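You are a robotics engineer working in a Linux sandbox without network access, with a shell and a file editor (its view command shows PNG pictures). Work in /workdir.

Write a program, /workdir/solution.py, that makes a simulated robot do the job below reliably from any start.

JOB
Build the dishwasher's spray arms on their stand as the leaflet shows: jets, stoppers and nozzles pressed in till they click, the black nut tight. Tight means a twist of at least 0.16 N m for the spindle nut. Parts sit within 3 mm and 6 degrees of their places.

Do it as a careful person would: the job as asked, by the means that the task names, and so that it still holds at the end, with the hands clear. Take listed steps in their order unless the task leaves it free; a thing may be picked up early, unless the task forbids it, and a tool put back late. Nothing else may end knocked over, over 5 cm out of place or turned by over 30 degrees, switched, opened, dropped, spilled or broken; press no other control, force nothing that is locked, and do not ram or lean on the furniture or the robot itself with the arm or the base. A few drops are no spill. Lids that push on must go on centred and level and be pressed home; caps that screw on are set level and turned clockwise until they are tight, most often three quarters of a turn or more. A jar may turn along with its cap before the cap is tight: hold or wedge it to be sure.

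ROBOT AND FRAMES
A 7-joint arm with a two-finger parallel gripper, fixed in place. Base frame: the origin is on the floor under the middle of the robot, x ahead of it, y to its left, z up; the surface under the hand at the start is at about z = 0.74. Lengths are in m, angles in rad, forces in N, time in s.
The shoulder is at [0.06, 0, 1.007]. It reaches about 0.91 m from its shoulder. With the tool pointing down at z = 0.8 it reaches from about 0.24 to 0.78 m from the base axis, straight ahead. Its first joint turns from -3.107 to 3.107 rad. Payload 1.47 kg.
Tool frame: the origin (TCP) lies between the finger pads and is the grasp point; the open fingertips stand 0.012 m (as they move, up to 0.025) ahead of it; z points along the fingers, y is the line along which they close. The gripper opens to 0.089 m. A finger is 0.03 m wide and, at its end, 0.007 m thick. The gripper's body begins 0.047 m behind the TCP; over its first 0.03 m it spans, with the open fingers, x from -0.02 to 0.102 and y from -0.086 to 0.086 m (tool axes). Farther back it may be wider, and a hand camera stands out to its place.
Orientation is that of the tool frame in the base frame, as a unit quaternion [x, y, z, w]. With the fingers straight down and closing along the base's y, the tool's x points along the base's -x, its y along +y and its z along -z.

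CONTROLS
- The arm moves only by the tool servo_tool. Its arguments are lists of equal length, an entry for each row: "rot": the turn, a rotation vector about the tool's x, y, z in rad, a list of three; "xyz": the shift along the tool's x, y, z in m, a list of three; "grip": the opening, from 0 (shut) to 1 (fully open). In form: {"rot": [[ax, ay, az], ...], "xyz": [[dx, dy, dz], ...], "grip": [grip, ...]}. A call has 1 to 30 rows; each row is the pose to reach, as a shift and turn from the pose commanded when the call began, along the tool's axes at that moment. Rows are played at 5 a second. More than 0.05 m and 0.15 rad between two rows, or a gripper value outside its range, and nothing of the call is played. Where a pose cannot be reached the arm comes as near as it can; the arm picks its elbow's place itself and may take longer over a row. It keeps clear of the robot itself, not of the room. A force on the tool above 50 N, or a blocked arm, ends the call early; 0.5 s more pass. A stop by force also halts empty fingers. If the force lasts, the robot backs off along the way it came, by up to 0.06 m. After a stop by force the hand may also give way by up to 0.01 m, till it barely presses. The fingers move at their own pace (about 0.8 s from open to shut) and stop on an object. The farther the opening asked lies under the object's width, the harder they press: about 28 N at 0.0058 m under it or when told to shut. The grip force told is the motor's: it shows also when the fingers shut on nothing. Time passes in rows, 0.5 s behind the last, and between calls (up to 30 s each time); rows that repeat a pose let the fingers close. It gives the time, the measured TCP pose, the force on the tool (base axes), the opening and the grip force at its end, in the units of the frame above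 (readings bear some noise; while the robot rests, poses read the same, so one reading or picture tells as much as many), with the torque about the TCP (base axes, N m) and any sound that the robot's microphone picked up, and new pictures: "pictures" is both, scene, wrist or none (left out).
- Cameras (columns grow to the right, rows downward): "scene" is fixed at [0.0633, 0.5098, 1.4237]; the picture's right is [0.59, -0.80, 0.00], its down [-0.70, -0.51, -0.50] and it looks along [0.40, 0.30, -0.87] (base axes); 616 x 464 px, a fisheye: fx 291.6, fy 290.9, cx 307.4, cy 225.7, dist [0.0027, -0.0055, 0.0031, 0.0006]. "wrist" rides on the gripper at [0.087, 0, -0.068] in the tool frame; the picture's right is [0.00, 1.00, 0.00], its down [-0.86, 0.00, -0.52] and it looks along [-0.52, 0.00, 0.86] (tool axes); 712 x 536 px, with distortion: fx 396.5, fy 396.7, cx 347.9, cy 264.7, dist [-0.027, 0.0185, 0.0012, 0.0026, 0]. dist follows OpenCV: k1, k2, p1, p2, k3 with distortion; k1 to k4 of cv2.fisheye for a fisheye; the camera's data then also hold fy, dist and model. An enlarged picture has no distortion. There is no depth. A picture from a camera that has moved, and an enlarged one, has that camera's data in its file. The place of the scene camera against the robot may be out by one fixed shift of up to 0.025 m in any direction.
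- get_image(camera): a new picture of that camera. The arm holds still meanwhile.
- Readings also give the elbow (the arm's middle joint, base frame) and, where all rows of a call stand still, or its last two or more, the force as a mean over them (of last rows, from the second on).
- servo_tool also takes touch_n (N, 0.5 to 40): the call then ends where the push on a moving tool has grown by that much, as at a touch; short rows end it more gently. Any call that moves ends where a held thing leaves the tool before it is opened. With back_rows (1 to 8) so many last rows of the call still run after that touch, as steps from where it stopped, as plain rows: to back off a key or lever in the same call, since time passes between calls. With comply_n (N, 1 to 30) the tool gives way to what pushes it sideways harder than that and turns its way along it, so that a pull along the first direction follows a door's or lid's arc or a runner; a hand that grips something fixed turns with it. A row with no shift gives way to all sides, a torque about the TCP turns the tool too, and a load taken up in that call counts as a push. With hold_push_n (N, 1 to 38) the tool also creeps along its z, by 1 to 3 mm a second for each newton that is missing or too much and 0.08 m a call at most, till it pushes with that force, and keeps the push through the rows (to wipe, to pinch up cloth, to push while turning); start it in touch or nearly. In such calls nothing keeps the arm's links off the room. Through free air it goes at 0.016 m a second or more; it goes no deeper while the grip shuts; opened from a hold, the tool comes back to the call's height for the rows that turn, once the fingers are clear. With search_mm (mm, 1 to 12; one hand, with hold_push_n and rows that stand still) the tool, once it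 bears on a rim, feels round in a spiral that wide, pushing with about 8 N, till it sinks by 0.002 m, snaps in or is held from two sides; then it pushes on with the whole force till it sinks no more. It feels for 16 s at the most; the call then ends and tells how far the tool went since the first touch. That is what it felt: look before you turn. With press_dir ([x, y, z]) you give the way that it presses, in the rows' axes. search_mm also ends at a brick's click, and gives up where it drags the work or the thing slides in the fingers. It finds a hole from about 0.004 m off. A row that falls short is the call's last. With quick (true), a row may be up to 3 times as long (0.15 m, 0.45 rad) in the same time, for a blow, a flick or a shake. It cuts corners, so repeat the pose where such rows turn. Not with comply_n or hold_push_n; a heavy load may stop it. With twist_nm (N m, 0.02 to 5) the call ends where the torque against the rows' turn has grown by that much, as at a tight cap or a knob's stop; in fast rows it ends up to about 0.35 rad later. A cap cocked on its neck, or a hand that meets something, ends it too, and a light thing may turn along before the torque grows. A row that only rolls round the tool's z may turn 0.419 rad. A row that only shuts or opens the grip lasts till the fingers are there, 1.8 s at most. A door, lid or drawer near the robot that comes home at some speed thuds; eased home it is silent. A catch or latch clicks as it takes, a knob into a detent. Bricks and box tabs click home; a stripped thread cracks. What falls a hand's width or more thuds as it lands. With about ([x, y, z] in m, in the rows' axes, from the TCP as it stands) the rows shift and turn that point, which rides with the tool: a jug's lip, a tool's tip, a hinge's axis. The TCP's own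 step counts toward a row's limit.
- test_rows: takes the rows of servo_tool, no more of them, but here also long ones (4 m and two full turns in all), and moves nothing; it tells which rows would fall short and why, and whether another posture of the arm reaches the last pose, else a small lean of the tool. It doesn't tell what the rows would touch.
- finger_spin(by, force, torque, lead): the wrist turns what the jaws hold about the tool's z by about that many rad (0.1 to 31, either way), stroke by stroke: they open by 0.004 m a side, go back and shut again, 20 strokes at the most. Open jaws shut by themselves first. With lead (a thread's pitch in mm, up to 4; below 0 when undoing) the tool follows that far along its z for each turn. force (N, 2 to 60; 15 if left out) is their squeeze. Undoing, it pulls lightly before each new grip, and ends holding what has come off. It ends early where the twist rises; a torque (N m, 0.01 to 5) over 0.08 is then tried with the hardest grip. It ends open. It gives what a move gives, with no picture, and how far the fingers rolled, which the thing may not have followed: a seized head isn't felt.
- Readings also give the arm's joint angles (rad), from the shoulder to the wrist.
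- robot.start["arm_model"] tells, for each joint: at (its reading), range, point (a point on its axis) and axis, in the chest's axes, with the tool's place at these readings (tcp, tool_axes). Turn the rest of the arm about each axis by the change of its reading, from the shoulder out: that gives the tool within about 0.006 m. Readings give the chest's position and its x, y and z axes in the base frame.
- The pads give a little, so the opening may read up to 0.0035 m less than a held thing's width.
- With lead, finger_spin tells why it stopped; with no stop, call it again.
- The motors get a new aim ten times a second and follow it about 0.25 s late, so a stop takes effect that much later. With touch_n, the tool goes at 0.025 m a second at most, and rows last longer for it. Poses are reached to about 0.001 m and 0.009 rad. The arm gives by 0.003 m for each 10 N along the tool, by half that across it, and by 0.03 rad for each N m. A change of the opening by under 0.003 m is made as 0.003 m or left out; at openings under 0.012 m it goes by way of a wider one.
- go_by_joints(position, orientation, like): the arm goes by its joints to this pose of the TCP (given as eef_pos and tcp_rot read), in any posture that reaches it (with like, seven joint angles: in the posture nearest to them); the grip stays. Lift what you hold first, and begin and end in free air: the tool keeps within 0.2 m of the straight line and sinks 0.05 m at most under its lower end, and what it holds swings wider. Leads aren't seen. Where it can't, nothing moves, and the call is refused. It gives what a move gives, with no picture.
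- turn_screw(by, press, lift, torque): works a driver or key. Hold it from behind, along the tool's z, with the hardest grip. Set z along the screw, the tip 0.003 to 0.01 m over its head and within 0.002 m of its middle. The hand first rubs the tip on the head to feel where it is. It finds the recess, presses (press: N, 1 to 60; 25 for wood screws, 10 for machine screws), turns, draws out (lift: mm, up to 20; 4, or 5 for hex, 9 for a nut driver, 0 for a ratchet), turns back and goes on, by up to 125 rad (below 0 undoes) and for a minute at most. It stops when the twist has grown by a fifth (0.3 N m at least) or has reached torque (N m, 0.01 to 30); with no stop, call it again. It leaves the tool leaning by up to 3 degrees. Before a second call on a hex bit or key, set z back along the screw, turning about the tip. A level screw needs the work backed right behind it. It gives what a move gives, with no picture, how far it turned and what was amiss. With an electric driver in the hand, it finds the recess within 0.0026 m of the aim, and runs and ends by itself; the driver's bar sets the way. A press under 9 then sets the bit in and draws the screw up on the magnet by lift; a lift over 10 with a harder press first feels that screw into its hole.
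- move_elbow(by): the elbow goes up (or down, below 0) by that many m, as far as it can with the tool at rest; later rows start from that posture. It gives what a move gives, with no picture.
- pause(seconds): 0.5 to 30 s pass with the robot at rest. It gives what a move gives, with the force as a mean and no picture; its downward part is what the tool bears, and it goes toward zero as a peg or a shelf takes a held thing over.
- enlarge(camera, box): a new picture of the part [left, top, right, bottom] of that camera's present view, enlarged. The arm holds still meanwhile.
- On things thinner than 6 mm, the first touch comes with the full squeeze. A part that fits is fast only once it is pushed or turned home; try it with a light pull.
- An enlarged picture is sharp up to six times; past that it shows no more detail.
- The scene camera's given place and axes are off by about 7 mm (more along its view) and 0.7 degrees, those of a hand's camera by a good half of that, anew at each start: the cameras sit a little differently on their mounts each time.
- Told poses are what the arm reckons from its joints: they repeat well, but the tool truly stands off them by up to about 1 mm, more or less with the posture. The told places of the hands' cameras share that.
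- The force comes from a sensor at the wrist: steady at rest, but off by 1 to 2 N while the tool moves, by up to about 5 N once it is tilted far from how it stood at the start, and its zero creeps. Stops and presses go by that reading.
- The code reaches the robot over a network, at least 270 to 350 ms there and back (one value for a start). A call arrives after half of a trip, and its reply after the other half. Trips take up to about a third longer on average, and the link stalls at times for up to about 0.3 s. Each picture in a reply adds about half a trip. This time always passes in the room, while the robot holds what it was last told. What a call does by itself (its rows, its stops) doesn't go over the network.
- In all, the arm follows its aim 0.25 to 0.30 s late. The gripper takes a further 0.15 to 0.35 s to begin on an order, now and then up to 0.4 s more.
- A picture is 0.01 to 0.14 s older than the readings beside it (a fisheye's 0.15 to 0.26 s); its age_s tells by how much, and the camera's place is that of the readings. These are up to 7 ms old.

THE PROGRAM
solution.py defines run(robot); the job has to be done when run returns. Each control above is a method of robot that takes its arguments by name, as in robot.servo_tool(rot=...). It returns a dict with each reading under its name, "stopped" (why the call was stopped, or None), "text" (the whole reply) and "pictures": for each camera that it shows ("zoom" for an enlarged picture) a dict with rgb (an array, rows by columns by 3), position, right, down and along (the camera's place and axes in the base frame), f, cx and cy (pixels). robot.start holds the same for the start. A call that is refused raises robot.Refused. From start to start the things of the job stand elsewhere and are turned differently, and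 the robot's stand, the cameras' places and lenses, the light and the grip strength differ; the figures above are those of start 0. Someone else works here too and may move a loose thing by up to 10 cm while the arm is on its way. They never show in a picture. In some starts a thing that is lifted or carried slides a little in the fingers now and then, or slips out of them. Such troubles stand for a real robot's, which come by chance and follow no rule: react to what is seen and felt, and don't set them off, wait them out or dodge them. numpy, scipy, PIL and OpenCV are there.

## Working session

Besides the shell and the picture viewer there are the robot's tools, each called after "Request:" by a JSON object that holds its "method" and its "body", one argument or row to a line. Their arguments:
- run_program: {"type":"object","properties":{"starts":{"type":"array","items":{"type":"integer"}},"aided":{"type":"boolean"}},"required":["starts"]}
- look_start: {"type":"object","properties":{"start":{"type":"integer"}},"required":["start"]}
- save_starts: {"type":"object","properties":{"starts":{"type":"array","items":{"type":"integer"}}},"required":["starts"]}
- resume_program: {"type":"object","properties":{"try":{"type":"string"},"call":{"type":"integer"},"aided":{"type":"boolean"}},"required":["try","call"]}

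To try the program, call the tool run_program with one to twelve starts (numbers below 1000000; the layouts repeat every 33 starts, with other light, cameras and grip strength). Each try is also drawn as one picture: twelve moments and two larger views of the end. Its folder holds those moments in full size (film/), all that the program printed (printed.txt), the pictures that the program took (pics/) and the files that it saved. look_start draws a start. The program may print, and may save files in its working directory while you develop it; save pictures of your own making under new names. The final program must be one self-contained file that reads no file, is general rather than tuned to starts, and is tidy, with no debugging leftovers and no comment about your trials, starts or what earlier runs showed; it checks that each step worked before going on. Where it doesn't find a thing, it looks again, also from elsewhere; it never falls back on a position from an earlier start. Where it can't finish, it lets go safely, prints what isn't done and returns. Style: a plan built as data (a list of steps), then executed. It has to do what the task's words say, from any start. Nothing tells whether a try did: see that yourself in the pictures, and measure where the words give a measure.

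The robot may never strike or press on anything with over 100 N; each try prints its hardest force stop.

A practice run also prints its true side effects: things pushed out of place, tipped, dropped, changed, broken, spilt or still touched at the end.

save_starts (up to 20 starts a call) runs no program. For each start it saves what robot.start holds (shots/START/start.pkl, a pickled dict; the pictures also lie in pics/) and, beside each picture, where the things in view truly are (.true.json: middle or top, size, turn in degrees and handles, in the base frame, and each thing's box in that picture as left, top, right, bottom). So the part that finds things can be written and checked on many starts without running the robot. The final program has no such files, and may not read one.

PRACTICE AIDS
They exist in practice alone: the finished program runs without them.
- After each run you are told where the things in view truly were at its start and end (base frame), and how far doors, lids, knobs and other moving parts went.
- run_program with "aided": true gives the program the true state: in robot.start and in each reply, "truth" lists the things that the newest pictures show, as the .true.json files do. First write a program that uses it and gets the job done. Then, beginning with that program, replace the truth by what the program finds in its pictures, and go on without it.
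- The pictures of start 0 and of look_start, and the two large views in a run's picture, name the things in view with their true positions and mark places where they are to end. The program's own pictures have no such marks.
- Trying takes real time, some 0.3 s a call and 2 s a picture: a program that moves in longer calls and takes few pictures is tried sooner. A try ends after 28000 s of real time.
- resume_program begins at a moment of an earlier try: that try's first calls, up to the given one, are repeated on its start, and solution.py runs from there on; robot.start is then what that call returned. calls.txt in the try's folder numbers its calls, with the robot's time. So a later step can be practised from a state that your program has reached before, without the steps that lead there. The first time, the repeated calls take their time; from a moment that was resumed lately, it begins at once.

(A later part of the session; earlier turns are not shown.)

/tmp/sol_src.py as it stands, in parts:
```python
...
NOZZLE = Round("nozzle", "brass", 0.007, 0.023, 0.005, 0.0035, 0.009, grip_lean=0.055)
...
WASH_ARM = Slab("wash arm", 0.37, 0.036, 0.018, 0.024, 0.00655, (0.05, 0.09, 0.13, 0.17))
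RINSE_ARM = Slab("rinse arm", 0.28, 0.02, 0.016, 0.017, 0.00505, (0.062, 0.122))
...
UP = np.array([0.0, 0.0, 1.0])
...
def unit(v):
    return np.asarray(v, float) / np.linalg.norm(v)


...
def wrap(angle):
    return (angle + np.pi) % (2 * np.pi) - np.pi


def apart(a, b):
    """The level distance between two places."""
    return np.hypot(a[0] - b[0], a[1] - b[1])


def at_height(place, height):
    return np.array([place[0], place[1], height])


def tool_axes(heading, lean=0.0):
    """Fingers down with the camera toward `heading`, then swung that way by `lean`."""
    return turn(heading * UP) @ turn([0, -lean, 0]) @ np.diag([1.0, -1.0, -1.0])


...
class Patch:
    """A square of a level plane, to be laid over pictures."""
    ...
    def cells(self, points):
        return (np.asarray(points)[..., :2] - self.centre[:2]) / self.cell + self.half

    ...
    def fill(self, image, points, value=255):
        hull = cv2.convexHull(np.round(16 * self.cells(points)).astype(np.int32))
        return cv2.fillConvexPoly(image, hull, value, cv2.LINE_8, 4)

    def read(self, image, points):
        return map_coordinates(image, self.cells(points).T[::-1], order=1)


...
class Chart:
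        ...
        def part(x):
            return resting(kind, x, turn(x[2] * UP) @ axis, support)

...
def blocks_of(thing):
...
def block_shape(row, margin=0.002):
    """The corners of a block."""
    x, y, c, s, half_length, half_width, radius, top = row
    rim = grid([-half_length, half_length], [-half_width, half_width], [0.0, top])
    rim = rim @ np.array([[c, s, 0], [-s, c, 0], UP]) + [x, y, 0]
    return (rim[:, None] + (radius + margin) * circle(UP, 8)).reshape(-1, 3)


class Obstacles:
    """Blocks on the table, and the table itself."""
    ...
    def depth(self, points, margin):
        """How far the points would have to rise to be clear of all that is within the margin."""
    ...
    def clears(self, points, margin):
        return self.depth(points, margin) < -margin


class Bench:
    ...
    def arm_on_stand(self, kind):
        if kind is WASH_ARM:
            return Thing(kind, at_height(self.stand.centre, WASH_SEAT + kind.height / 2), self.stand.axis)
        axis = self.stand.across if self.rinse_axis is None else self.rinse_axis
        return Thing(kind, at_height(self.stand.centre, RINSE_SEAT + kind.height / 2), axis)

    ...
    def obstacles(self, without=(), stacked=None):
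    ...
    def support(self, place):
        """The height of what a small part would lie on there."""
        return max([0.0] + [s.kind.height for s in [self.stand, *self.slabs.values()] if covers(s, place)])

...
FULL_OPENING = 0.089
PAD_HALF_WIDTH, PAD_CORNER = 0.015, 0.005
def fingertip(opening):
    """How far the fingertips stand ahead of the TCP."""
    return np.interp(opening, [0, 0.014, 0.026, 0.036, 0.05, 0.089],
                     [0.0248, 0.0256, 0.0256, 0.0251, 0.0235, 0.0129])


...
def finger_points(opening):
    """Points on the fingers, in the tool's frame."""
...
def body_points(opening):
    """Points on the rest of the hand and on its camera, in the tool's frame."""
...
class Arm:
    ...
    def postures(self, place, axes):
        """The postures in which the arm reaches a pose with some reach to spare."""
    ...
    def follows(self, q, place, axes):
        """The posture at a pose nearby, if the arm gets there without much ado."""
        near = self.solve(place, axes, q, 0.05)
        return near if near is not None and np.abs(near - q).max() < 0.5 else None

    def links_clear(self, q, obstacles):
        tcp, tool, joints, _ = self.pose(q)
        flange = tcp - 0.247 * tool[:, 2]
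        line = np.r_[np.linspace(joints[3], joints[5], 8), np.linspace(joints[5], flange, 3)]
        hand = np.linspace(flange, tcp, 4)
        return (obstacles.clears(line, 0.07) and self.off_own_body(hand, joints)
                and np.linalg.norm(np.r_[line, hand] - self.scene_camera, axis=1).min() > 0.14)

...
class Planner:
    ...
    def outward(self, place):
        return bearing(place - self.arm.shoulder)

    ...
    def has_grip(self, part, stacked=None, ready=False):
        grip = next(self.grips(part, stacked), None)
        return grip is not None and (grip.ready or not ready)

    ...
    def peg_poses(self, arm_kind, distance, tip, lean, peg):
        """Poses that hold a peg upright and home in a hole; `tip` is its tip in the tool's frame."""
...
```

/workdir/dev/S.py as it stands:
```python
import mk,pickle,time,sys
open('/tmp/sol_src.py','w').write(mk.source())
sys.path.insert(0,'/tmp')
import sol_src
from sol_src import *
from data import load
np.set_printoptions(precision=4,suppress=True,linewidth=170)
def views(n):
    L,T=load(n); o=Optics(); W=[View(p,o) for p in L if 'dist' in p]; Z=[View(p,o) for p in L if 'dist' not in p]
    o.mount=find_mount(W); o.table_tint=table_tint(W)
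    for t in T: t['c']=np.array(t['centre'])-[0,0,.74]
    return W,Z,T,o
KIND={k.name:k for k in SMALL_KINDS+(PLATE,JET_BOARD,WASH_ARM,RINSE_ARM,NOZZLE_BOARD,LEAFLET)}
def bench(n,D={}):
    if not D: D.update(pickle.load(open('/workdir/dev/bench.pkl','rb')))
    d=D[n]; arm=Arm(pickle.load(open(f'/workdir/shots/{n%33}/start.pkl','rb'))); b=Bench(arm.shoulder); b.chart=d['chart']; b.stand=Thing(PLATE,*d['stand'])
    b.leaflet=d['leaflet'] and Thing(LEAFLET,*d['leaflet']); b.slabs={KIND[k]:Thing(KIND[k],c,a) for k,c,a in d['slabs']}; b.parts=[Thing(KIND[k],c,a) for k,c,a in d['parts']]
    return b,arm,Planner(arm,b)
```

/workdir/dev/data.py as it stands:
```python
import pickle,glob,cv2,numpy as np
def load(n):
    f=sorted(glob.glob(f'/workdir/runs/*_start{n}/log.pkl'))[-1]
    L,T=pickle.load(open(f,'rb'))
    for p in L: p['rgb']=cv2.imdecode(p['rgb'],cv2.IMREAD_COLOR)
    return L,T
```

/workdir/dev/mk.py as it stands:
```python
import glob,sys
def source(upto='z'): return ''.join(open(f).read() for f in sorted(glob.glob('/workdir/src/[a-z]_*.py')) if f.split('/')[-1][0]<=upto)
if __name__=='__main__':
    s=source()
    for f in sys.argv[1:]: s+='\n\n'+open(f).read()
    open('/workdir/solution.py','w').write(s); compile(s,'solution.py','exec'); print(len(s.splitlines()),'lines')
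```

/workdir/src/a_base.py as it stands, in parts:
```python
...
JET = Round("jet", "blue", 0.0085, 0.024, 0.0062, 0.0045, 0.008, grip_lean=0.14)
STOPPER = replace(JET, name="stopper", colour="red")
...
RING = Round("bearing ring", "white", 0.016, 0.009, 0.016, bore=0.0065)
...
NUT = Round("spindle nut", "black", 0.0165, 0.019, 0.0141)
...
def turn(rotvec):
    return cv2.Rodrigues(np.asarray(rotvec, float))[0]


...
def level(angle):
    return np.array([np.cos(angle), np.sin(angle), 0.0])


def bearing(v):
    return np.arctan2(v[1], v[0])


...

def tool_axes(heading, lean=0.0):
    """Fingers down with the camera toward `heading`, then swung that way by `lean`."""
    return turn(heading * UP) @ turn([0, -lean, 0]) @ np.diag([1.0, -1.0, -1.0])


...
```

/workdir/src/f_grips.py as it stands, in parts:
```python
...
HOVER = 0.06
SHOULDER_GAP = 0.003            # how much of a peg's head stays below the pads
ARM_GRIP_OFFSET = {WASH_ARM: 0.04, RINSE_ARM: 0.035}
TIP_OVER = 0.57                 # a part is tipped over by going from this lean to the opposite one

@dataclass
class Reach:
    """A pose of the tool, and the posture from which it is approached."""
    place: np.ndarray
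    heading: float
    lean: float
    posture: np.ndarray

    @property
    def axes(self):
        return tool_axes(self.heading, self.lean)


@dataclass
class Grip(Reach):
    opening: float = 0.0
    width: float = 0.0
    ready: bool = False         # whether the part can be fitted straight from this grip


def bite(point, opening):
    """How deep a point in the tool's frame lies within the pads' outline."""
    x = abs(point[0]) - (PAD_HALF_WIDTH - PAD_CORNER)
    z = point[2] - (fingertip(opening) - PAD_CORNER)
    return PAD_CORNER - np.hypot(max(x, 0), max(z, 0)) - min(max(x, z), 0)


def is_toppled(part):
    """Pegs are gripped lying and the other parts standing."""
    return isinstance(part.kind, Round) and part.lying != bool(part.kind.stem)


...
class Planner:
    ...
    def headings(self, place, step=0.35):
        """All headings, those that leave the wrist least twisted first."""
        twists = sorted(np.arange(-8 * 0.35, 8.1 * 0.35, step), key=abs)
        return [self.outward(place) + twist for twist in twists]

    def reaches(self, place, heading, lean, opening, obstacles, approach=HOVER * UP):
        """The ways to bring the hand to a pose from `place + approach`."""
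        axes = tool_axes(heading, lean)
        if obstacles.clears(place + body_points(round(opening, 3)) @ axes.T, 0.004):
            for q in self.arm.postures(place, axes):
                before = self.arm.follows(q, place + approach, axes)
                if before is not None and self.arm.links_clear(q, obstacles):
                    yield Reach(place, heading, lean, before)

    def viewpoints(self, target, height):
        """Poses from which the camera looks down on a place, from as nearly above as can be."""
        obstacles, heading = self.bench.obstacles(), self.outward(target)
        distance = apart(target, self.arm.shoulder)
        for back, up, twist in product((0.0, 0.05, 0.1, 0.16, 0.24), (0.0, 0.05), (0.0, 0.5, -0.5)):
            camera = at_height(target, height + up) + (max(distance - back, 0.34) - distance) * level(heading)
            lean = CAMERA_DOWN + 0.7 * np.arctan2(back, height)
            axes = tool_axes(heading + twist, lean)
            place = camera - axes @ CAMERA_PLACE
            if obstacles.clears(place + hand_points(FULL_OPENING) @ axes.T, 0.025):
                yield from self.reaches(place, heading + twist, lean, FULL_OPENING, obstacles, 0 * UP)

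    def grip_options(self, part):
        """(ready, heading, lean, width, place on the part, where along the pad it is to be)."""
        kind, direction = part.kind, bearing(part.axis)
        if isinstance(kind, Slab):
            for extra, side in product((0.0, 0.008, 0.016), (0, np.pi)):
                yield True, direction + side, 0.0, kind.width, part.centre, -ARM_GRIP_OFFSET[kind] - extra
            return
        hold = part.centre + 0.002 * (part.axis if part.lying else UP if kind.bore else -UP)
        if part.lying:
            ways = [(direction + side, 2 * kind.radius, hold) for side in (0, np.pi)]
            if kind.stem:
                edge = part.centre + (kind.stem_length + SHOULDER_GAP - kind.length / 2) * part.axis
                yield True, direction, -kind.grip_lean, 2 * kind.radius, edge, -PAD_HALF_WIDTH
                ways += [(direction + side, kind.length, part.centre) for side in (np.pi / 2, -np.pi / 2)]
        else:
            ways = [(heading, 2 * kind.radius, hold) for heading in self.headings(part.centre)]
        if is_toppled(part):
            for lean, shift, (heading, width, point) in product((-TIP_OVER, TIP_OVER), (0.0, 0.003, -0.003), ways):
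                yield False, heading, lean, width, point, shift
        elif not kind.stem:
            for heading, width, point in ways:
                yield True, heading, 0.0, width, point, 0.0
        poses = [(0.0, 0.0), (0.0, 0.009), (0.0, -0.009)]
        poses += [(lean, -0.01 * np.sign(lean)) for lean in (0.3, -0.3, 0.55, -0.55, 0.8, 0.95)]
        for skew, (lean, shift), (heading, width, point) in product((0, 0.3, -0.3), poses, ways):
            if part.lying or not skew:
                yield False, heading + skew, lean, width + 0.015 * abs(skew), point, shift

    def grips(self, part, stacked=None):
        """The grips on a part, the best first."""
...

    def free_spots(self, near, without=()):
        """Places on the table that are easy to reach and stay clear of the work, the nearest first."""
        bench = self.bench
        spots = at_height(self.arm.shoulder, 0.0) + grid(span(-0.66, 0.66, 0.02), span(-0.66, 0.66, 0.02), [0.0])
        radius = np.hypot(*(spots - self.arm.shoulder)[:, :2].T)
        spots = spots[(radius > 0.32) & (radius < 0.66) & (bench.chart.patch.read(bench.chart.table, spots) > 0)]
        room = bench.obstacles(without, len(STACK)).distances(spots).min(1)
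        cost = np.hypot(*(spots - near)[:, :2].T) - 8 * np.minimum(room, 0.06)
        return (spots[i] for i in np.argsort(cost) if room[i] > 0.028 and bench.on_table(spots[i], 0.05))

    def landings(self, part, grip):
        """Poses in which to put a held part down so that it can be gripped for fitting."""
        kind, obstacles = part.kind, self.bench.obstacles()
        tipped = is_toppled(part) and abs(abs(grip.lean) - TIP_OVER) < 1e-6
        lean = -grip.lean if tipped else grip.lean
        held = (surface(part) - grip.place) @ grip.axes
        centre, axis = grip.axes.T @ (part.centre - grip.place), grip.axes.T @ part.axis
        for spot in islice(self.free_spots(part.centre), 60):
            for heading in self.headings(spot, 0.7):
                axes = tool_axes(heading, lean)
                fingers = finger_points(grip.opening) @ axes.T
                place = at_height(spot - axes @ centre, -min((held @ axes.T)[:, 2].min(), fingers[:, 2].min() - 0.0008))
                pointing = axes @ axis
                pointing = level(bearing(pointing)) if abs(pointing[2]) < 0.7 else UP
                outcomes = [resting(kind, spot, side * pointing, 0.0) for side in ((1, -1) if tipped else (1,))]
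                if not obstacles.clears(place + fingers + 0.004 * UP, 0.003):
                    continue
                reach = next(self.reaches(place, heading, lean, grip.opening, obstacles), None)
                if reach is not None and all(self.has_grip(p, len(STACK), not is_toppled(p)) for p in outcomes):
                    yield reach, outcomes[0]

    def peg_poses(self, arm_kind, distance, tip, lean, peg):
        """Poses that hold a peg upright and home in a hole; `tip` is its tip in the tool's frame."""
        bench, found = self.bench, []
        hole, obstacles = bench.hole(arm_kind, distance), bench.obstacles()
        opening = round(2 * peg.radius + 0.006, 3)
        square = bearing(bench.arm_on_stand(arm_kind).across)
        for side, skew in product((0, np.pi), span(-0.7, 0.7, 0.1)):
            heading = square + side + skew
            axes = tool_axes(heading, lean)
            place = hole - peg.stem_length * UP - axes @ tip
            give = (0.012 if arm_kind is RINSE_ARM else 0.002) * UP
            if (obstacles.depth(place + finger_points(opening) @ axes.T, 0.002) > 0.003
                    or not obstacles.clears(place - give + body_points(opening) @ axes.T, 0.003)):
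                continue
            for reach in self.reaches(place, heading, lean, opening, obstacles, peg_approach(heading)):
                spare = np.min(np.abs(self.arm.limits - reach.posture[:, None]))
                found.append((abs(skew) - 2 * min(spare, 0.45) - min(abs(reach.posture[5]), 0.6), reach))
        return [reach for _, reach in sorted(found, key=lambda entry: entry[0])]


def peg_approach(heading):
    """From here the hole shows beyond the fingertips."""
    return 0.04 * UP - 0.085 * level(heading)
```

```bash
cd /workdir/dev; for f in e6 e7 e8 e9 e13; do echo "#### $f"; cat $f.py; done
```

```text
#### e6
def run(robot):
    h=X(robot); np.set_printoptions(precision=2)
    home=lambda: h.go([0.40,0.15,1.0],tool(0.4,0))
    home()
    hole=S+0.09*EX; az=np.arctan2(hole[1],hole[0]-.06); print('az',az)
    for z in (0.94,0.84):
      for d,seed in ((0,[0,.5,0,2.6,0,-1,0]),(15,[0,.5,0,2.6,0,-1,0]),(45,[0,.3,0,2.4,-1,-1.2,0.5]),(45,[0,.3,0,2.4,1.5,1.2,-2.5]),(30,[0,.3,0,2.4,2.1,1.2,-2.5]),(-45,[0,.3,0,2.4,-1.5,1.2,2.5])):
        R=tool(az+np.radians(d),np.radians(75)); p=hole+[0,0,z+(0.05 if d<0 else 0)]; seed=np.array(seed,float); seed[0]+=az
        q=h.a.ik(p,R,seed,margin=0.03)
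        try:
            t=h.last['t']; h.goj(p,R,q); print(z,d,'ok',q,h.q,h.last['t']-t,h.last['stopped'])
            for dz in (-.02,.02):
                h.move(h.cp+[0,0,dz]); print('      ',h.q,(h.p-h.cp)*1e3)
        except robot.Refused as e:
            print(z,d,'refused',q)
            r=robot.test_rows(rot=[Rot.from_matrix(h.cR.T@R).as_rotvec().tolist()],xyz=[(h.cR.T@(p-h.cp)).tolist()],grip=[0.5]); print('   ',r['text'])
            continue
        try: home()
        except robot.Refused as e: print('home refused'); h.move(h.cp+[0,0,0.1]); home()
#### e7
def run(robot):
    h=X(robot); S0=S+[0.0004,-0.0003,0]
    h.move(h.cp+[0,0,0.08]); h.go([0.40,0.15,1.0],tool(0.4,0))
    def carry(name,C,yaw,lean,yaw2,w,hz,zb,off=0.0,drop=0.0):
        R=tool(yaw,lean); C=np.array([C[0],C[1],0.74]); low=min((R@[s*.015,0,.0255])[2] for s in(1,-1))
        p=C+off*np.array([np.cos(yaw),np.sin(yaw),0])-R@[0,0,0.02]; p[2]=0.74+hz-low
        h.go(p+[0,0,0.17],R); h.move(p+[0,0,0.04],grip=w+0.014); h.move(p,step=0.01,touch_n=5); h.move(grip=0); h.say(name+' grip'); h.move(p+[0,0,0.16])
        t=R.T@(C-p); R2=tool(yaw2,lean); p2=S0+[0,0,0.868]-R2@t
        h.go(p2+[0,0,0.04],R2); h.move(p2); h.zoom_at(S0+[0,0,0.87],0.03,name)
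        h.move(p2+[0,0,zb-0.868-0.003],step=0.004,touch_n=5); h.say(name+' on'); print('   bottom',(h.p+R2@t)[2]); h.tr(name)
    def leave(w):
        h.move(grip=w+0.014); h.move(h.cp+[0,0,0.1])
    carry('spacer',[0.778,0.053],0.07,0.2,0.6,0.026,0.008,0.797); leave(0.026)
    carry('rinse arm',[0.358,0.278],np.radians(-39+180),0,np.radians(45),0.02,0.002,0.823,off=0.035); leave(0.02); h.tr('rinse arm')
    carry('ring',[0.676,-0.085],0,0,np.radians(45),0.032,0.001,0.839); leave(0.032)
    carry('nut',[0.621,0.184],np.radians(-45),0,np.radians(135),0.034,0.004,0.848)
    h.zoom_at(S0+[0,0,0.86],0.03,'nut')
    h.dump()
#### e8
def run(robot):
    h=X(robot); h.grip=0
    h.move(R=h.cR@rv([0,0,-1.0]),astep=0.3); h.say('back')
    for k in range(6):
        h.move(R=h.cR@rv([0,0,0.9]),astep=0.2,hold_push_n=5,twist_nm=0.25); h.say(f'turn {k} q7 {h.q[6]}'); h.tr('nut')
        if h.last['stopped']: break
    for k in range(3):
        r=h.take(robot.finger_spin(by=12,force=15,torque=0.25,lead=1.5)); h.say('spin'); print(r['t']); h.tr('nut'); h.tr('rinse arm')
        if r['stopped'] or r.get('fingers rolled',12)<11.5: break
    h.pic('end')
    h.dump()
#### e9
def run(robot):
    h=X(robot); S0=S+[0.0004,-0.0005,0]; print(h.q)
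    h.move(R=h.cR@rv([0,0,-1.5 if h.q[6]>0 else 0]),astep=0.14); h.move(grip=0,hold=2); h.say('grip'); h.tr('nut')
    for k in range(6):
        h.move(R=h.cR@rv([0,0,0.02]),hold=2); h.say(f'tw {k}')
        if h.last['torque'][2]>0.3: break
    h.tr('nut')
    h.move(grip=0.05); h.move(h.cp+[0,0,0.08]); h.go([0.40,0.15,1.0],tool(0.4,0))
    phi=np.radians(12); yaw=np.radians(-22); a=np.array([np.cos(yaw),np.sin(yaw),0]); C=np.array([0.424,0.099,0.747])
    R=tool(yaw,-phi); tip=C-0.0115*a
    corner=R@[-0.015,0,0.0256]; low=R@[0.015,0,0.0256]
    p=tip+a*(0.0095-corner@a); p[2]=0.7408-low[2]
    h.go(p+[0,0,0.13],R); h.move(p+[0,0,0.04],grip=0.035); h.move(p,step=0.005,touch_n=4); h.say('down')
    h.move(grip=0.0); h.say('grip'); h.zoom_at(C,0.025,'grip'); h.move(p+[0,0,0.15])
    tl=R.T@(tip-p)
    R2=tool(np.radians(105),np.pi/2-phi); hole=S0-0.122*EY+[0,0,0.839]
    p2=hole-R2@tl
    h.goj(p2+[0,0,0.08],R2,h.a.ik(p2+[0,0,0.08],R2,[0.13,0.4,0,2.34,1.5,1.17,-2.74])); h.move(p2+[0,0,0.015]); h.show(); h.pic('ins'); h.zoom_at(hole+[0,0,0.015],0.025,'ins')
    h.move(p2+[0,0,0.002],step=0.005)
    for k in range(0,30,2):
        h.move(p2-[0,0,0.001*k],hold=2); h.say(f'z{k}')
        if h.f[2]>28 or 'heard' in h.last: break
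    h.zoom_at(hole+[0,0,0.01],0.025,'ins')
    h.tr('rinse')
    h.move(h.p); h.say('relax'); h.move(grip=0.035); h.move(p2+[0,0,0.03]); h.zoom_at(hole+[0,0,0.01],0.025,'ins'); h.tr('rinse')
    h.dump()
#### e13
def run(robot):
    h=X(robot); h.grip=0; p=h.p+[0,0,0.0236]; h.cp=p-[0,0,0.024]; f0=np.array([-0.4,-0.7,-0.8])
    def sc():
        r=robot.enlarge(camera='scene',box=[452,322,482,345]); P=r['pictures']['zoom']; P['tag']='sc'; h.log.append(P)
        print('    ',[(t['name'],t['centre'],t['yaw'],t['tilt']) for t in r['truth'] if 'rinse' in t['name'] and t['centre'][2]>0.76])
    def say(t): print(t,'p',(h.p-p)@EX*1e3//.1/10,(h.p-p)@EY*1e3//.1/10,(h.p-p)[2]*1e3//.1/10,'f',round((h.f-f0)@EX,1),round((h.f-f0)@EY,1),(h.f-f0)[2],h.last.get('heard'),h.last['stopped'])
    for k in range(14):
        h.move(h.cp+(h.f-f0)*[1,1,0]*0.0003-[0,0,0.0015],hold=2); say('push'); sc()
        if h.f[2]>25 or 'heard' in h.last: break
    h.dump()
```

```bash
cd /workdir; cat solution.py | tail -70; tail -n 12 runs/023_start0/calls.txt | cut -c1-400
```

```text
        return s.zoom([u[0]-h,u[1]-h,u[0]+h,u[1]+h],tag)
    def view(s,X,R,dist):
        """TCP position that puts X on the camera's axis"""
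        return np.array(X)-R@(np.array([.087,0,-.068])+dist*np.array([-.5162,0,.8565]))
    def dump(s): pickle.dump(s.log,open('log.pkl','wb'))
    def show(s,tag=''):
        print(tag,'p',s.p,'err',(s.p-s.cp)*1e3,'rerr',Rot.from_matrix(s.R@s.cR.T).as_rotvec(),'o',s.o,'f',s.f,'q',s.q,s.last['stopped'])
def skew(a): return np.array([[0,-a[2],a[1]],[a[2],0,-a[0]],[-a[1],a[0],0]])
class Arm:
    def __init__(s,start):
        m=start['arm_model']; c=np.array(start['chest position']); A=np.array(start['chest axes']).T
        s.at=np.array(m['at']); s.lim=np.array(m['range']); s.pt=np.array(m['point'])@A.T+c
        s.ax=np.array([unit(A@a) for a in m['axis']]); s.K=[skew(a) for a in s.ax]; s.K2=[k@k for k in s.K]
        s.p0=A@m['tcp']+c; U,_,V=np.linalg.svd(A@np.array(m['tool_axes']).T); s.R0=U@V
    def fk(s,q):
        R=np.eye(3); t=np.zeros(3); P=np.empty((7,3)); A=np.empty((7,3))
        for i in range(7):
            P[i]=R@s.pt[i]+t; A[i]=R@s.ax[i]; d=q[i]-s.at[i]
            R=R@(np.eye(3)+np.sin(d)*s.K[i]+(1-np.cos(d))*s.K2[i]); t=P[i]-R@s.pt[i]
        return R@s.p0+t,R@s.R0,P,A
    def ik(s,p,R,q,margin=0.1,pull=True):
        q=np.array(q,float); lo,hi=s.lim[:,0]+margin,s.lim[:,1]-margin
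        for it in range(60):
            x,Q,P,A=s.fk(q); e=np.r_[p-x,0.3*cv2.Rodrigues(R@Q.T)[0].ravel()]
            J=np.vstack([np.cross(A,x-P).T,0.3*A.T]); Ji=J.T@np.linalg.inv(J@J.T+1e-4*np.eye(6))
            g=np.zeros(7)
            if pull and it<40: g[2]=-q[2]
            dq=Ji@e+g-Ji@(J@g); n=np.abs(dq).max()
            q=np.clip(q+dq*min(1,0.4/max(n,1e-9)),lo,hi)
            if n<2e-3: break
        x,Q,_,_=s.fk(q)
        return q if np.linalg.norm(p-x)<1e-3 and np.linalg.norm(cv2.Rodrigues(R@Q.T)[0])<5e-3 else None
    def solve(s,p,R):
        w=p-0.2*R[:,2]; az=np.arctan2(w[1],w[0]-0.06); yaw=np.arctan2(R[0,1],-R[1,1])
        q7=(az-yaw+np.pi)%(2*np.pi)-np.pi
        for sd in ([az,0,0,1.7,0,1.2,q7],[az,-0.4,0,2.7,0,-0.3,q7],[az,0,0,2.5,0,0.2,q7]):
            q=s.ik(p,R,sd,margin=0.03)
            if q is not None: return q
def run(robot):
    h=H(robot); a=Arm(robot.start); T={}
    def note(r):
        for t in r or []: T.setdefault((t['name'],tuple(np.round(t['centre'],2))),t)
    note(robot.start['truth'])
    def goto(p,R):
        q=a.solve(p,R)
        if q is None: print('no ik',p); return False
        n=int(np.ceil(np.abs(q-h.q).max()/1.2)); q0=h.q.copy()
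        try:
            for k in range(1,n+1):
                qq=q0+(q-q0)*k/n; x,Q,_,_=a.fk(qq); h.goj(x,Q,qq)
        except robot.Refused as e: print('refused',e); return False
        return True
    def down(c,dh=0):
        c=np.array(c,float); d=c[:2]-[0.06,0]; r=np.linalg.norm(d); c[:2]=[0.06,0]+d*min(1,0.72/r)*max(1,0.36/r)
        R=tool(np.arctan2(d[1],d[0])+dh,0.54); return goto(h.view(c,R,0),R)
    az=np.arctan2(h.p[1],h.p[0]-0.06)
    down([0.06+0.47*np.cos(az),0.47*np.sin(az),1.2]); note(h.pic('first')['truth'])
    w=[t for t in T.values() if t['name']=='wash arm'][0]; r=[t for t in T.values() if t['name']=='rinse arm'][0]
    S=(np.array(w['centre'])+r['centre'])/2; S[2]=0
    ang=np.radians((w['yaw']+90+90)%180-90); ang=np.radians(45) if ang>np.radians(20) else 0
    W=np.array([np.cos(ang),np.sin(ang),0]); U=np.array([W[1],-W[0],0])
    for u,ww,z,dh in [(-.3,-.02,1.15,0),(-.12,0,1.06,-1),(0,0,1.15,0),(.12,0,1.06,1),(.3,-.02,1.15,0),(0,0,1.03,0)]:
        if down(S+u*U+ww*W+[0,0,z],dh): note(h.pic('survey')['truth'])
    note(h.zoom_at(S+[0,0,0.77],0.1,'stand')['truth'])
    P=sorted([t for t in T.values() if max(t['size'])<0.04],key=lambda t:np.arctan2(t['centre'][1],t['centre'][0]-0.06))
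    for t in P:
        c=np.array(t['centre'])
        if down([c[0],c[1],1.02]): h.zoom_at(c,0.04,t['name'])['part']=t
    for p in h.log: p['rgb']=cv2.imencode('.png',p['rgb'])[1]
    pickle.dump((h.log,list(T.values())),open('log.pkl','wb')); print(len(P),len(h.log))
179 429.9 s enlarge
180 431.6 s servo_tool
181 433.1 s servo_tool
182 433.5 s enlarge
183 437.1 s servo_tool
184 438.2 s servo_tool
185 438.5 s enlarge
186 440.2 s servo_tool
187 441.7 s servo_tool
188 442.0 s enlarge
189 445.6 s servo_tool
190 446.7 s servo_tool
```

```bash
cd /workdir/dev; export OMP_NUM_THREADS=1
python3 - <<'E'
import re
s=open('../src/f_grips.py').read()
s=s.replace("""        hold = part.centre + 0.002 * (part.axis if part.lying else UP if kind.bore else -UP)
""","""        hold = part.centre + part.axis * (0.002 if part.lying else 0.2 * kind.length * np.sign(part.axis[2]))
""")
open('../src/f_grips.py','w').write(s)
E
cat > p2.py <<'E'
from S import *
import collections
C=collections.Counter()
for n in map(int,sys.argv[1:] or range(33,66,3)):
    b,arm,pl=bench(n)
    for p in list(b.parts):
        g=next(pl.grips(p),None)
        why=''
        if g is not None and not g.ready and p.kind.stem and p.lying:
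            o=Obstacles([]); 
            r,h,l,w,pt,sh=next(pl.grip_options(p))
            place=pt-tool_axes(h,l)@[sh,0,0.024]
            why='reach' if next(pl.reaches(place,h,l,0.027,o),None) is None else 'blocked'
            if why=='reach': why+=' far' if apart(p.centre,arm.shoulder)>0.66 else ' near' if apart(p.centre,arm.shoulder)<0.3 else ' twist'
            else: why+=' sup%.3f'%b.support(p.centre)
        C[p.kind.name,'none' if g is None else 'ready' if g.ready else 'move',why]+=1
for k in sorted(C): print(k,C[k])
E
timeout 500 python3 p2.py
```

```text
('bearing ring', 'move', '') 5
('bearing ring', 'ready', '') 17
('jet', 'move', 'blocked sup0.000') 8
('jet', 'move', 'blocked sup0.008') 2
('jet', 'move', 'reach far') 6
('jet', 'move', 'reach twist') 3
('jet', 'none', '') 1
('jet', 'ready', '') 46
('nozzle', 'move', 'blocked sup0.000') 1
('nozzle', 'move', 'blocked sup0.008') 2
('nozzle', 'move', 'reach far') 11
('nozzle', 'none', '') 1
('nozzle', 'ready', '') 29
('spacer', 'move', '') 5
('spacer', 'ready', '') 6
('spindle nut', 'move', '') 3
('spindle nut', 'ready', '') 8
('stopper', 'move', 'blocked sup0.000') 2
('stopper', 'move', 'blocked sup0.008') 2
('stopper', 'move', 'reach far') 4
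('stopper', 'ready', '') 14
```

```bash
cd /workdir/dev; export OMP_NUM_THREADS=1
cat > p3.py <<'E'
from S import *
ims=[]
for n,xy in [(34,(0.624,-0.005)),(43,None),(47,(0.43,0.311)),(49,(0.541,-0.27)),(54,(0.364,0.179)),(60,(0.528,0.218)),(62,(0.543,0.553)),(41,'arm'),(57,'arm')]:
    b,arm,pl=bench(n)
    if xy is None: p=max([p for p in b.parts if p.kind is NOZZLE],key=lambda p:apart(p.centre,arm.shoulder))
    elif xy=='arm': p=b.slabs[WASH_ARM]
    else: p=min(b.parts,key=lambda p:apart(p.centre,xy))
    P=Patch(at_height(p.centre,0),0.14,0.0007); im=np.full(P.points.shape,230,np.uint8)
    rows=sorted(b.obstacles([p]).rows.tolist(),key=lambda r:r[7])
    for r in rows:
        v=int(np.clip(200-r[7]*1500,0,255)); P.fill(im,block_shape(r,0),(v,v,v))
    for r in blocks_of(p): P.fill(im,block_shape(r,0),(0,0,255))
    c=P.cells(p.centre).astype(int); d=P.cells(p.centre+0.08*unit(at_height(arm.shoulder-p.centre,0))).astype(int)
    cv2.line(im,tuple(map(int,c)),tuple(map(int,d)),(255,0,0),1)
    cv2.putText(im,f'{n} r={apart(p.centre,arm.shoulder):.2f} z={p.centre[2]:.3f} {pl.has_grip(p)}',(5,15),0,0.5,(0,120,0),1)
    ims.append(im)
cv2.imwrite('/tmp/none.png',np.vstack([np.hstack(ims[i:i+3]) for i in (0,3,6)]))
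E
timeout 500 python3 p3.py
```

```text
(no output)
```

View /tmp/none.png

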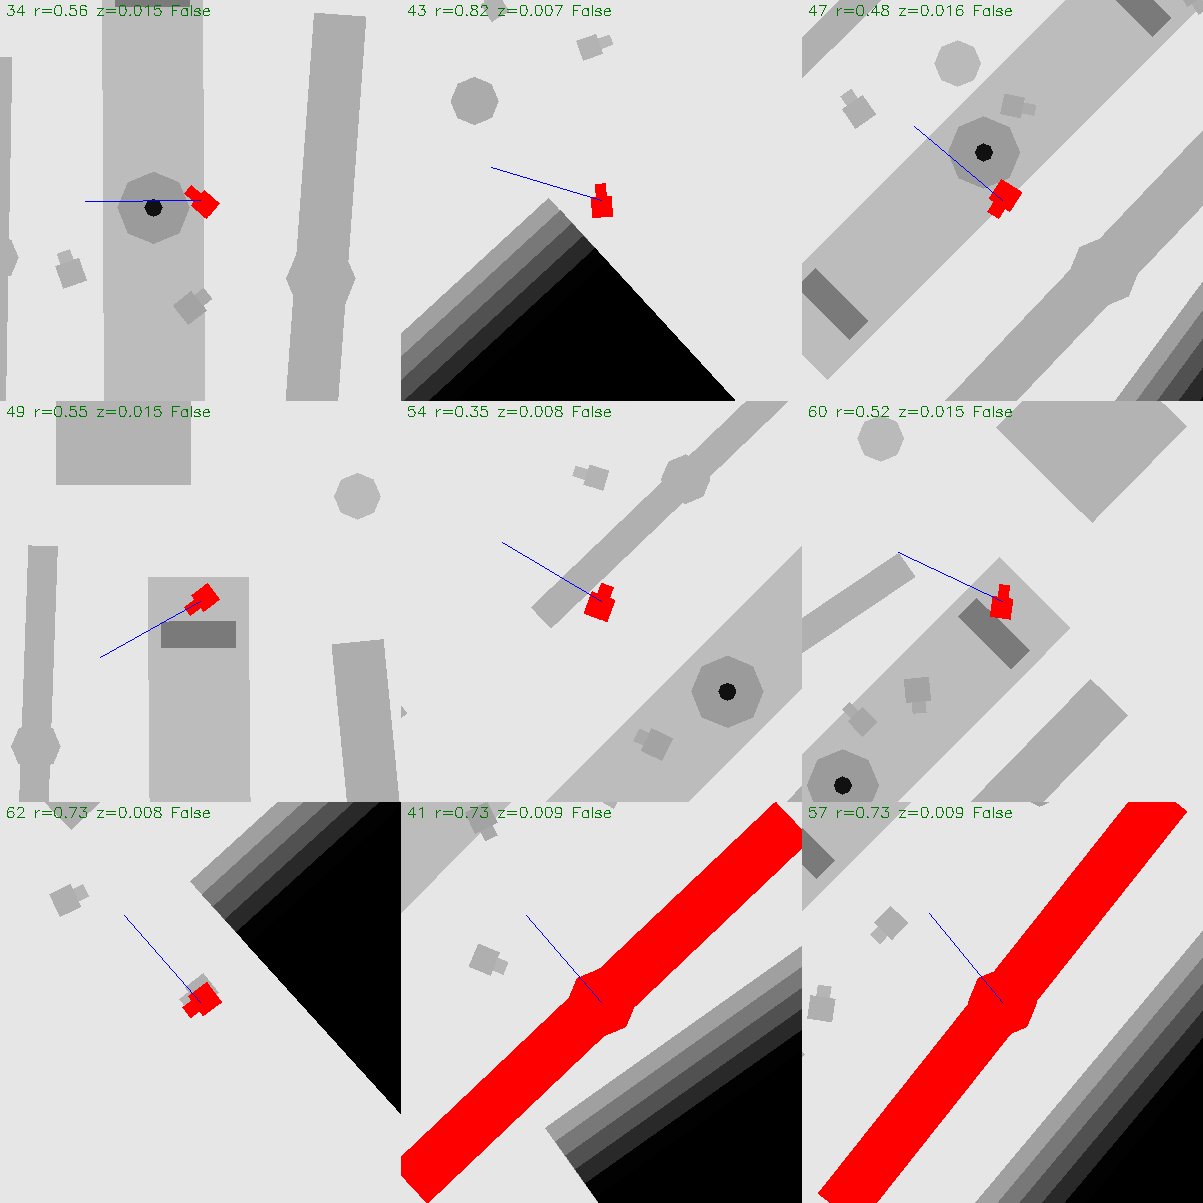

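```bash
cd /workdir/dev; export OMP_NUM_THREADS=1
python3 - <<'E'
s=open('../src/a_base.py').read()
s=s.replace('''def tool_axes(heading, lean=0.0):
    """Fingers down with the camera toward `heading`, then swung that way by `lean`."""
    return turn(heading * UP) @ turn([0, -lean, 0]) @ np.diag([1.0, -1.0, -1.0])
''','''def tool_axes(heading, lean=0.0, roll=0.0):
    """Fingers down with the camera toward `heading`, swung that way by `lean` and aside by `roll`."""
    return turn(heading * UP) @ turn([roll, 0, 0]) @ turn([0, -lean, 0]) @ np.diag([1.0, -1.0, -1.0])
''')
open('../src/a_base.py','w').write(s)
s=open('../src/f_grips.py').read()
a=s.index('@dataclass\nclass Reach'); b=s.index('def bite(')
s=s[:a]+'''@dataclass
class Reach:
    """A pose of the tool, and the posture from which it is approached."""
    place: np.ndarray
    axes: np.ndarray
    posture: np.ndarray


@dataclass
class Hold:
    """A way to take a part: `point` on it is to lie `shift` along the pads from their middle."""
    heading: float
    width: float
    point: np.ndarray
    shift: float = 0.0
    lean: float = 0.0
    roll: float = 0.0
    ready: bool = False         # whether the part can be fitted straight from this hold


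@dataclass
class Grip(Reach):
    hold: Hold
    opening: float


'''+s[b:]
a=s.index('    def reaches('); b=s.index('    def viewpoints(')
s=s[:a]+'''    def reaches(self, place, axes, opening, obstacles, approach=HOVER * UP):
        """The ways to bring the hand to a pose from `place + approach`."""
        if obstacles.clears(place + body_points(round(opening, 3)) @ axes.T, 0.004):
            for q in self.arm.postures(place, axes):
                before = self.arm.follows(q, place + approach, axes)
                if before is not None and self.arm.links_clear(q, obstacles):
                    yield Reach(place, axes, before)

'''+s[b:]
s=s.replace("self.reaches(place, heading + twist, lean, FULL_OPENING, obstacles, 0 * UP)","self.reaches(place, axes, FULL_OPENING, obstacles, 0 * UP)")
a=s.index('    def grip_options('); b=s.index('    def free_spots(')
s=s[:a]+'''    def holds(self, part):
        """The ways to take a part, the best first."""
        kind, direction = part.kind, bearing(part.axis)
        if isinstance(kind, Slab):
            for roll, extra, side in product((0.0, 0.08, -0.08, 0.16, -0.16), (0.0, 0.008, 0.016), (0, np.pi)):
                yield Hold(direction + side, kind.width, part.centre, -ARM_GRIP_OFFSET[kind] - extra,
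                           roll=roll, ready=True)
            return
        if part.lying:
            plain = [Hold(direction + side, 2 * kind.radius, part.centre + 0.002 * part.axis) for side in (0, np.pi)]
        else:
            plain = [Hold(heading, 2 * kind.radius, part.centre + 0.2 * kind.length * UP)
                     for heading in self.headings(part.centre)]
        awkward = plain
        if part.lying and kind.stem:
            edge = part.centre + (kind.stem_length + SHOULDER_GAP - kind.length / 2) * part.axis
            for roll in (0.0, 0.08, -0.08):
                yield Hold(direction, 2 * kind.radius, edge, -PAD_HALF_WIDTH, -kind.grip_lean, roll, True)
            awkward = [replace(h, point=part.centre + d * part.axis) for d in (0.007, -0.007) for h in plain]
            plain += [Hold(direction + side, kind.length, part.centre) for side in (np.pi / 2, -np.pi / 2)]
            awkward += plain
        elif is_toppled(part):
            for lean, shift, hold in product((-TIP_OVER, TIP_OVER), (0.0, 0.003, -0.003), plain):
                yield replace(hold, lean=lean, shift=shift)
        else:
            yield from (replace(hold, ready=True) for hold in plain)
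        leans = (0.3, -0.3, 0.55, -0.55, 0.8, 0.95)
        poses = [(0.0, 0.0), (0.0, 0.009), (0.0, -0.009)] + [(lean, -0.01 * np.sign(lean)) for lean in leans]
        corners_only = list(product((0.0, *leans), (0.012, -0.012)))
        tiers = [(plain, poses, (0.0, 0.3, -0.3), (0.0,)),
                 (awkward, poses + corners_only, (0.0, 0.3, -0.3, 0.6, -0.6), (0.0, 0.16, -0.16))]
        for holds, poses, skews, rolls in tiers:
            for skew, roll, (lean, shift), hold in product(skews if part.lying else (0.0,), rolls, poses, holds):
                yield Hold(hold.heading + skew, hold.width + 0.012 * abs(skew), hold.point, shift, lean, roll)

    def grips(self, part, stacked=None):
        """The grips on a part, the best first."""
        obstacles = self.bench.obstacles([part], stacked)
        for hold in self.holds(part):
            axes = tool_axes(hold.heading, hold.lean, hold.roll)
            for play, margin in ((0.005, 0.002), (0.0025, 0.001), (0.002, 0.0003)):
                opening = round(hold.width + 2 * play, 3)
                place = hold.point - axes @ [hold.shift, 0.0, fingertip(opening) - PAD_CORNER]
                lift = obstacles.depth(place + finger_points(opening) @ axes.T, margin)
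                place = place + (lift + (0.003 if part.kind is NUT else 0.001)) * UP
                local = axes.T @ (hold.point - place)
                place = place + local[1] * axes[:, 1] * [1, 1, 0]
                if hold.ready:
                    firm = fingertip(opening) - local[2] > (0.0027 if part.lying or part.kind is RING else 0.006)
                else:
                    firm = bite(local, opening) > 0.0018
                if firm:
                    reach = next(self.reaches(place, axes, opening, obstacles), None)
                    if reach is not None:
                        yield Grip(**vars(reach), hold=hold, opening=opening)
                    break

    def has_grip(self, part, stacked=None, ready=False):
        grip = next(self.grips(part, stacked), None)
        return grip is not None and (grip.hold.ready or not ready)

'''+s[b:]
s=s.replace('''        tipped = is_toppled(part) and abs(abs(grip.lean) - TIP_OVER) < 1e-6
        lean = -grip.lean if tipped else grip.lean
''','''        tipped = abs(grip.hold.lean) == TIP_OVER
        lean = -grip.hold.lean if tipped else grip.hold.lean
''').replace('''                axes = tool_axes(heading, lean)
                fingers = finger''','''                axes = tool_axes(heading, lean, grip.hold.roll)
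                fingers = finger''').replace("self.reaches(place, heading, lean, grip.opening, obstacles)","self.reaches(place, axes, grip.opening, obstacles)")
s=s.replace("self.reaches(place, heading, lean, opening, obstacles, peg_approach(heading))","self.reaches(place, axes, opening, obstacles, peg_approach(axes))")
s=s.replace('''def peg_approach(heading):
    """From here the hole shows beyond the fingertips."""
    return 0.04 * UP - 0.085 * level(heading)
''','''def peg_approach(axes):
    """From here the hole shows beyond the fingertips."""
    return 0.04 * UP - 0.085 * level(bearing(axes[:, 2]))
''')
open('../src/f_grips.py','w').write(s)
E
cat > p1.py <<'E'
from S import *
import collections
C=collections.Counter()
for n in map(int,sys.argv[1:] or range(33,66)):
    b,arm,pl=bench(n); t0=time.time(); s=''
    for t in list(b.slabs.values()):
        if t.kind.hub and not pl.has_grip(t): s+=f' NOARM {t.kind.name}'
    for p in list(b.parts):
        g=next(pl.grips(p),None); later=g is not None and pl.has_grip(p,2 if p.kind in(JET,STOPPER) else 6)
        C[('none' if g is None else 'ready' if g.hold.ready else 'move'),later]+=1
        if g is None: s+=f' NONE {p.kind.name} {p.centre.round(3)} r={apart(p.centre,arm.shoulder):.2f} later={later}'
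        elif not g.hold.ready or not later:
            b.parts.remove(p); l=next(pl.landings(p,g),None); b.parts.append(p)
            if l is None: s+=f' NOLAND {p.kind.name} {g.hold}'
            if abs(g.hold.shift)==0.012: s+=f' awk({p.kind.name} lean {g.hold.lean} roll {g.hold.roll} w {g.hold.width:.3f})'
    print(n,'%.1f'%(time.time()-t0),s,flush=True)
print(C)
E
(timeout 570 python3 p1.py $(seq 33 48) > /tmp/p1a.txt 2>&1 & timeout 570 python3 p1.py $(seq 49 65) > /tmp/p1b.txt 2>&1; wait); cat /tmp/p1a.txt /tmp/p1b.txt
```

```text
33 1.6 
34 2.9  awk(nozzle lean 0.0 roll 0.0 w 0.014)
35 1.9 
36 0.3 
37 0.2 
38 1.6 
39 1.6 
40 2.3 
41 0.3 
42 3.1 
43 5.1 
44 0.7 
45 0.6 
46 2.4 
47 3.4  awk(jet lean 0.0 roll 0.0 w 0.017)
48 2.2 
Counter({('ready', True): 160, ('move', True): 76, ('ready', False): 9, ('move', False): 6})
49 3.3  awk(nozzle lean 0.0 roll 0.0 w 0.014)
50 1.8 
51 0.2 
52 3.7 
53 0.3 
54 2.6 
55 3.4 
56 1.1 
57 2.0 
58 2.6 
59 4.6 
60 6.6 
61 0.2 
62 5.5 
63 0.5 
64 1.7 
65 1.6 
Counter({('ready', True): 178, ('move', True): 74, ('ready', False): 11, ('move', False): 10})
```

```bash
cd /workdir/dev; export OMP_NUM_THREADS=1
cat > p4.py <<'E'
from S import *
for n in map(int,sys.argv[1:] or range(33,66)):
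    b,arm,pl=bench(n); t0=time.time(); s=''
    b.slabs.pop(WASH_ARM); b.stacked=2
    b.parts=[p for p in b.parts]
    def show(kind,d,peg):
        tip=np.array([-PAD_HALF_WIDTH-SHOULDER_GAP-peg.stem_length,0,0.02])
        R=pl.peg_poses(kind,d,tip,np.pi/2-peg.grip_lean,peg)
        b.filled.add((kind,d))
        if not R: return ' ----'
        r=R[0]; sk=wrap(bearing(r.axes[:,2])-bearing(b.arm_on_stand(kind).across))
        return ' %d:%.1f%s'%(len(R),sk,'H' if r.posture[5]>0 else 'L')
    for d in (0.05,-0.05,0.09,-0.09,0.13,-0.13,0.17,-0.17): s+=show(WASH_ARM,d,JET)
    b.slabs.pop(RINSE_ARM); b.stacked=6; s+=' |'
    for d in (-0.062,-0.122): s+=show(RINSE_ARM,d,NOZZLE)
    print(n,'%.1f r=%.2f off=%.0f'%(time.time()-t0,apart(b.stand.centre,arm.shoulder),np.degrees(wrap(bearing(b.stand.across)-pl.outward(b.stand.centre)))),s,flush=True)
E
(timeout 570 python3 p4.py $(seq 33 48) > /tmp/p1a.txt 2>&1 & timeout 570 python3 p4.py $(seq 49 65) > /tmp/p1b.txt 2>&1; wait); cat /tmp/p1a.txt /tmp/p1b.txt
```

```text
33 2.8 r=0.50 off=7  ---- ---- ---- ---- ---- ---- 3:0.7H ---- | 12:0.0H 20:0.0H
34 2.7 r=0.53 off=-0  ---- ---- ---- ---- 2:0.4H 1:-0.6H 2:0.3H ---- | 11:0.0H 19:-3.1H
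35 2.9 r=0.46 off=-12  ---- ---- ---- ---- ---- 1:-0.7H ---- 2:-0.6H | 12:-3.1H 17:-3.1H
36 3.1 r=0.49 off=-24  ---- 1:-0.6H ---- 2:-0.6H ---- 3:-0.5H ---- 2:-0.5H | 7:-3.0H 14:-3.1H
37 3.7 r=0.45 off=7  ---- ---- ---- ---- 1:0.7H ---- 1:0.7H ---- | 13:0.0H 17:0.0H
38 3.4 r=0.45 off=1  ---- ---- ---- ---- ---- ---- 1:0.7H 1:-0.7H | 14:0.0H 18:0.0H
39 3.2 r=0.45 off=7  ---- ---- ---- ---- 1:0.7H ---- 1:0.7H ---- | 13:0.0H 18:0.0H
40 3.1 r=0.45 off=7  ---- ---- ---- ---- 1:0.7H ---- 1:0.7H ---- | 12:0.0H 18:0.0H
41 2.9 r=0.55 off=1  1:0.5H 1:-0.6H 1:0.5H ---- 2:0.4H ---- 2:0.3H 1:-0.4H | 11:0.0H 18:0.0H
42 3.2 r=0.45 off=7  ---- ---- ---- ---- 1:0.7H ---- 1:0.7H ---- | 13:0.0H 18:0.0H
43 3.5 r=0.46 off=13  ---- ---- ---- ---- 2:0.6H ---- 2:0.6H ---- | 11:0.0H 17:0.0H
44 3.0 r=0.55 off=6  1:0.6H ---- ---- ---- 1:0.4H 1:-0.5H ---- ---- | 11:0.0H 18:0.0H
45 3.5 r=0.47 off=19  ---- ---- 1:0.6H ---- 2:0.6H ---- 4:0.6H ---- | 10:0.0H 14:0.0H
46 3.1 r=0.45 off=1  ---- ---- ---- ---- ---- ---- 1:0.7H 1:-0.7H | 14:0.0H 17:0.0H
47 2.8 r=0.45 off=7  ---- ---- ---- ---- 1:0.7H ---- 1:0.7H ---- | 13:0.0H 18:0.0H
48 3.2 r=0.43 off=-7  ---- ---- ---- ---- ---- 1:-0.7H ---- 2:-0.6H | 13:3.1H 17:3.1H
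49 2.8 r=0.49 off=11  ---- ---- ---- ---- 1:0.7H ---- 1:0.7H ---- | 11:0.0H 19:0.0H
50 2.9 r=0.45 off=-6  ---- ---- ---- ---- ---- 1:-0.7H ---- 2:-0.7H | 13:-3.1H 17:-3.1H
51 3.5 r=0.45 off=1  ---- ---- ---- ---- ---- ---- 1:0.7H 1:-0.7H | 14:0.0H 17:0.0H
52 3.7 r=0.46 off=13  ---- ---- ---- ---- 2:0.6H ---- 2:0.6H ---- | 11:0.0H 17:0.0H
53 3.1 r=0.45 off=-6  ---- ---- ---- ---- ---- 1:-0.7H ---- 1:-0.7H | 13:-3.1H 17:-3.1H
54 3.3 r=0.46 off=13  ---- ---- ---- ---- 2:0.6H ---- 2:0.6H ---- | 11:0.0H 17:0.0H
55 2.9 r=0.50 off=1  ---- ---- ---- ---- ---- ---- ---- 1:-0.7H | 12:0.0H 20:0.0H
56 3.0 r=0.46 off=-12  ---- ---- ---- ---- ---- 1:-0.7H ---- 2:-0.6H | 11:-3.1H 17:-3.1H
57 2.9 r=0.55 off=6  2:0.4H ---- 1:0.5H 1:-0.5H 1:0.4H ---- ---- ---- | 11:0.0H 19:0.0H
58 3.4 r=0.55 off=-39  3:-0.5H 2:-0.5H ---- 2:-0.5H ---- 2:-0.4H ---- 3:-0.4H | 1:-2.5H 2:-2.5H
59 3.3 r=0.45 off=-6  ---- ---- ---- ---- ---- 1:-0.7H ---- 1:-0.7H | 13:-3.1H 17:-3.1H
60 3.2 r=0.50 off=1  ---- ---- ---- ---- ---- ---- ---- 1:-0.7H | 12:0.0H 20:0.0H
61 3.6 r=0.45 off=1  ---- ---- ---- ---- ---- ---- 1:0.7H 1:-0.7H | 14:0.0H 17:0.0H
62 3.5 r=0.48 off=19  ---- ---- 1:0.6H ---- 2:0.6H ---- 3:0.6H ---- | 10:0.0H 15:0.0H
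63 2.7 r=0.50 off=6  ---- ---- ---- ---- 1:0.6H ---- ---- ---- | 12:0.0H 20:0.0H
64 3.2 r=0.45 off=7  ---- ---- ---- ---- 1:0.7H ---- 1:0.7H ---- | 12:0.0H 18:0.0H
65 2.8 r=0.45 off=1  ---- ---- ---- ---- ---- ---- 1:0.7H 1:-0.7H | 14:0.0H 17:0.0H
```

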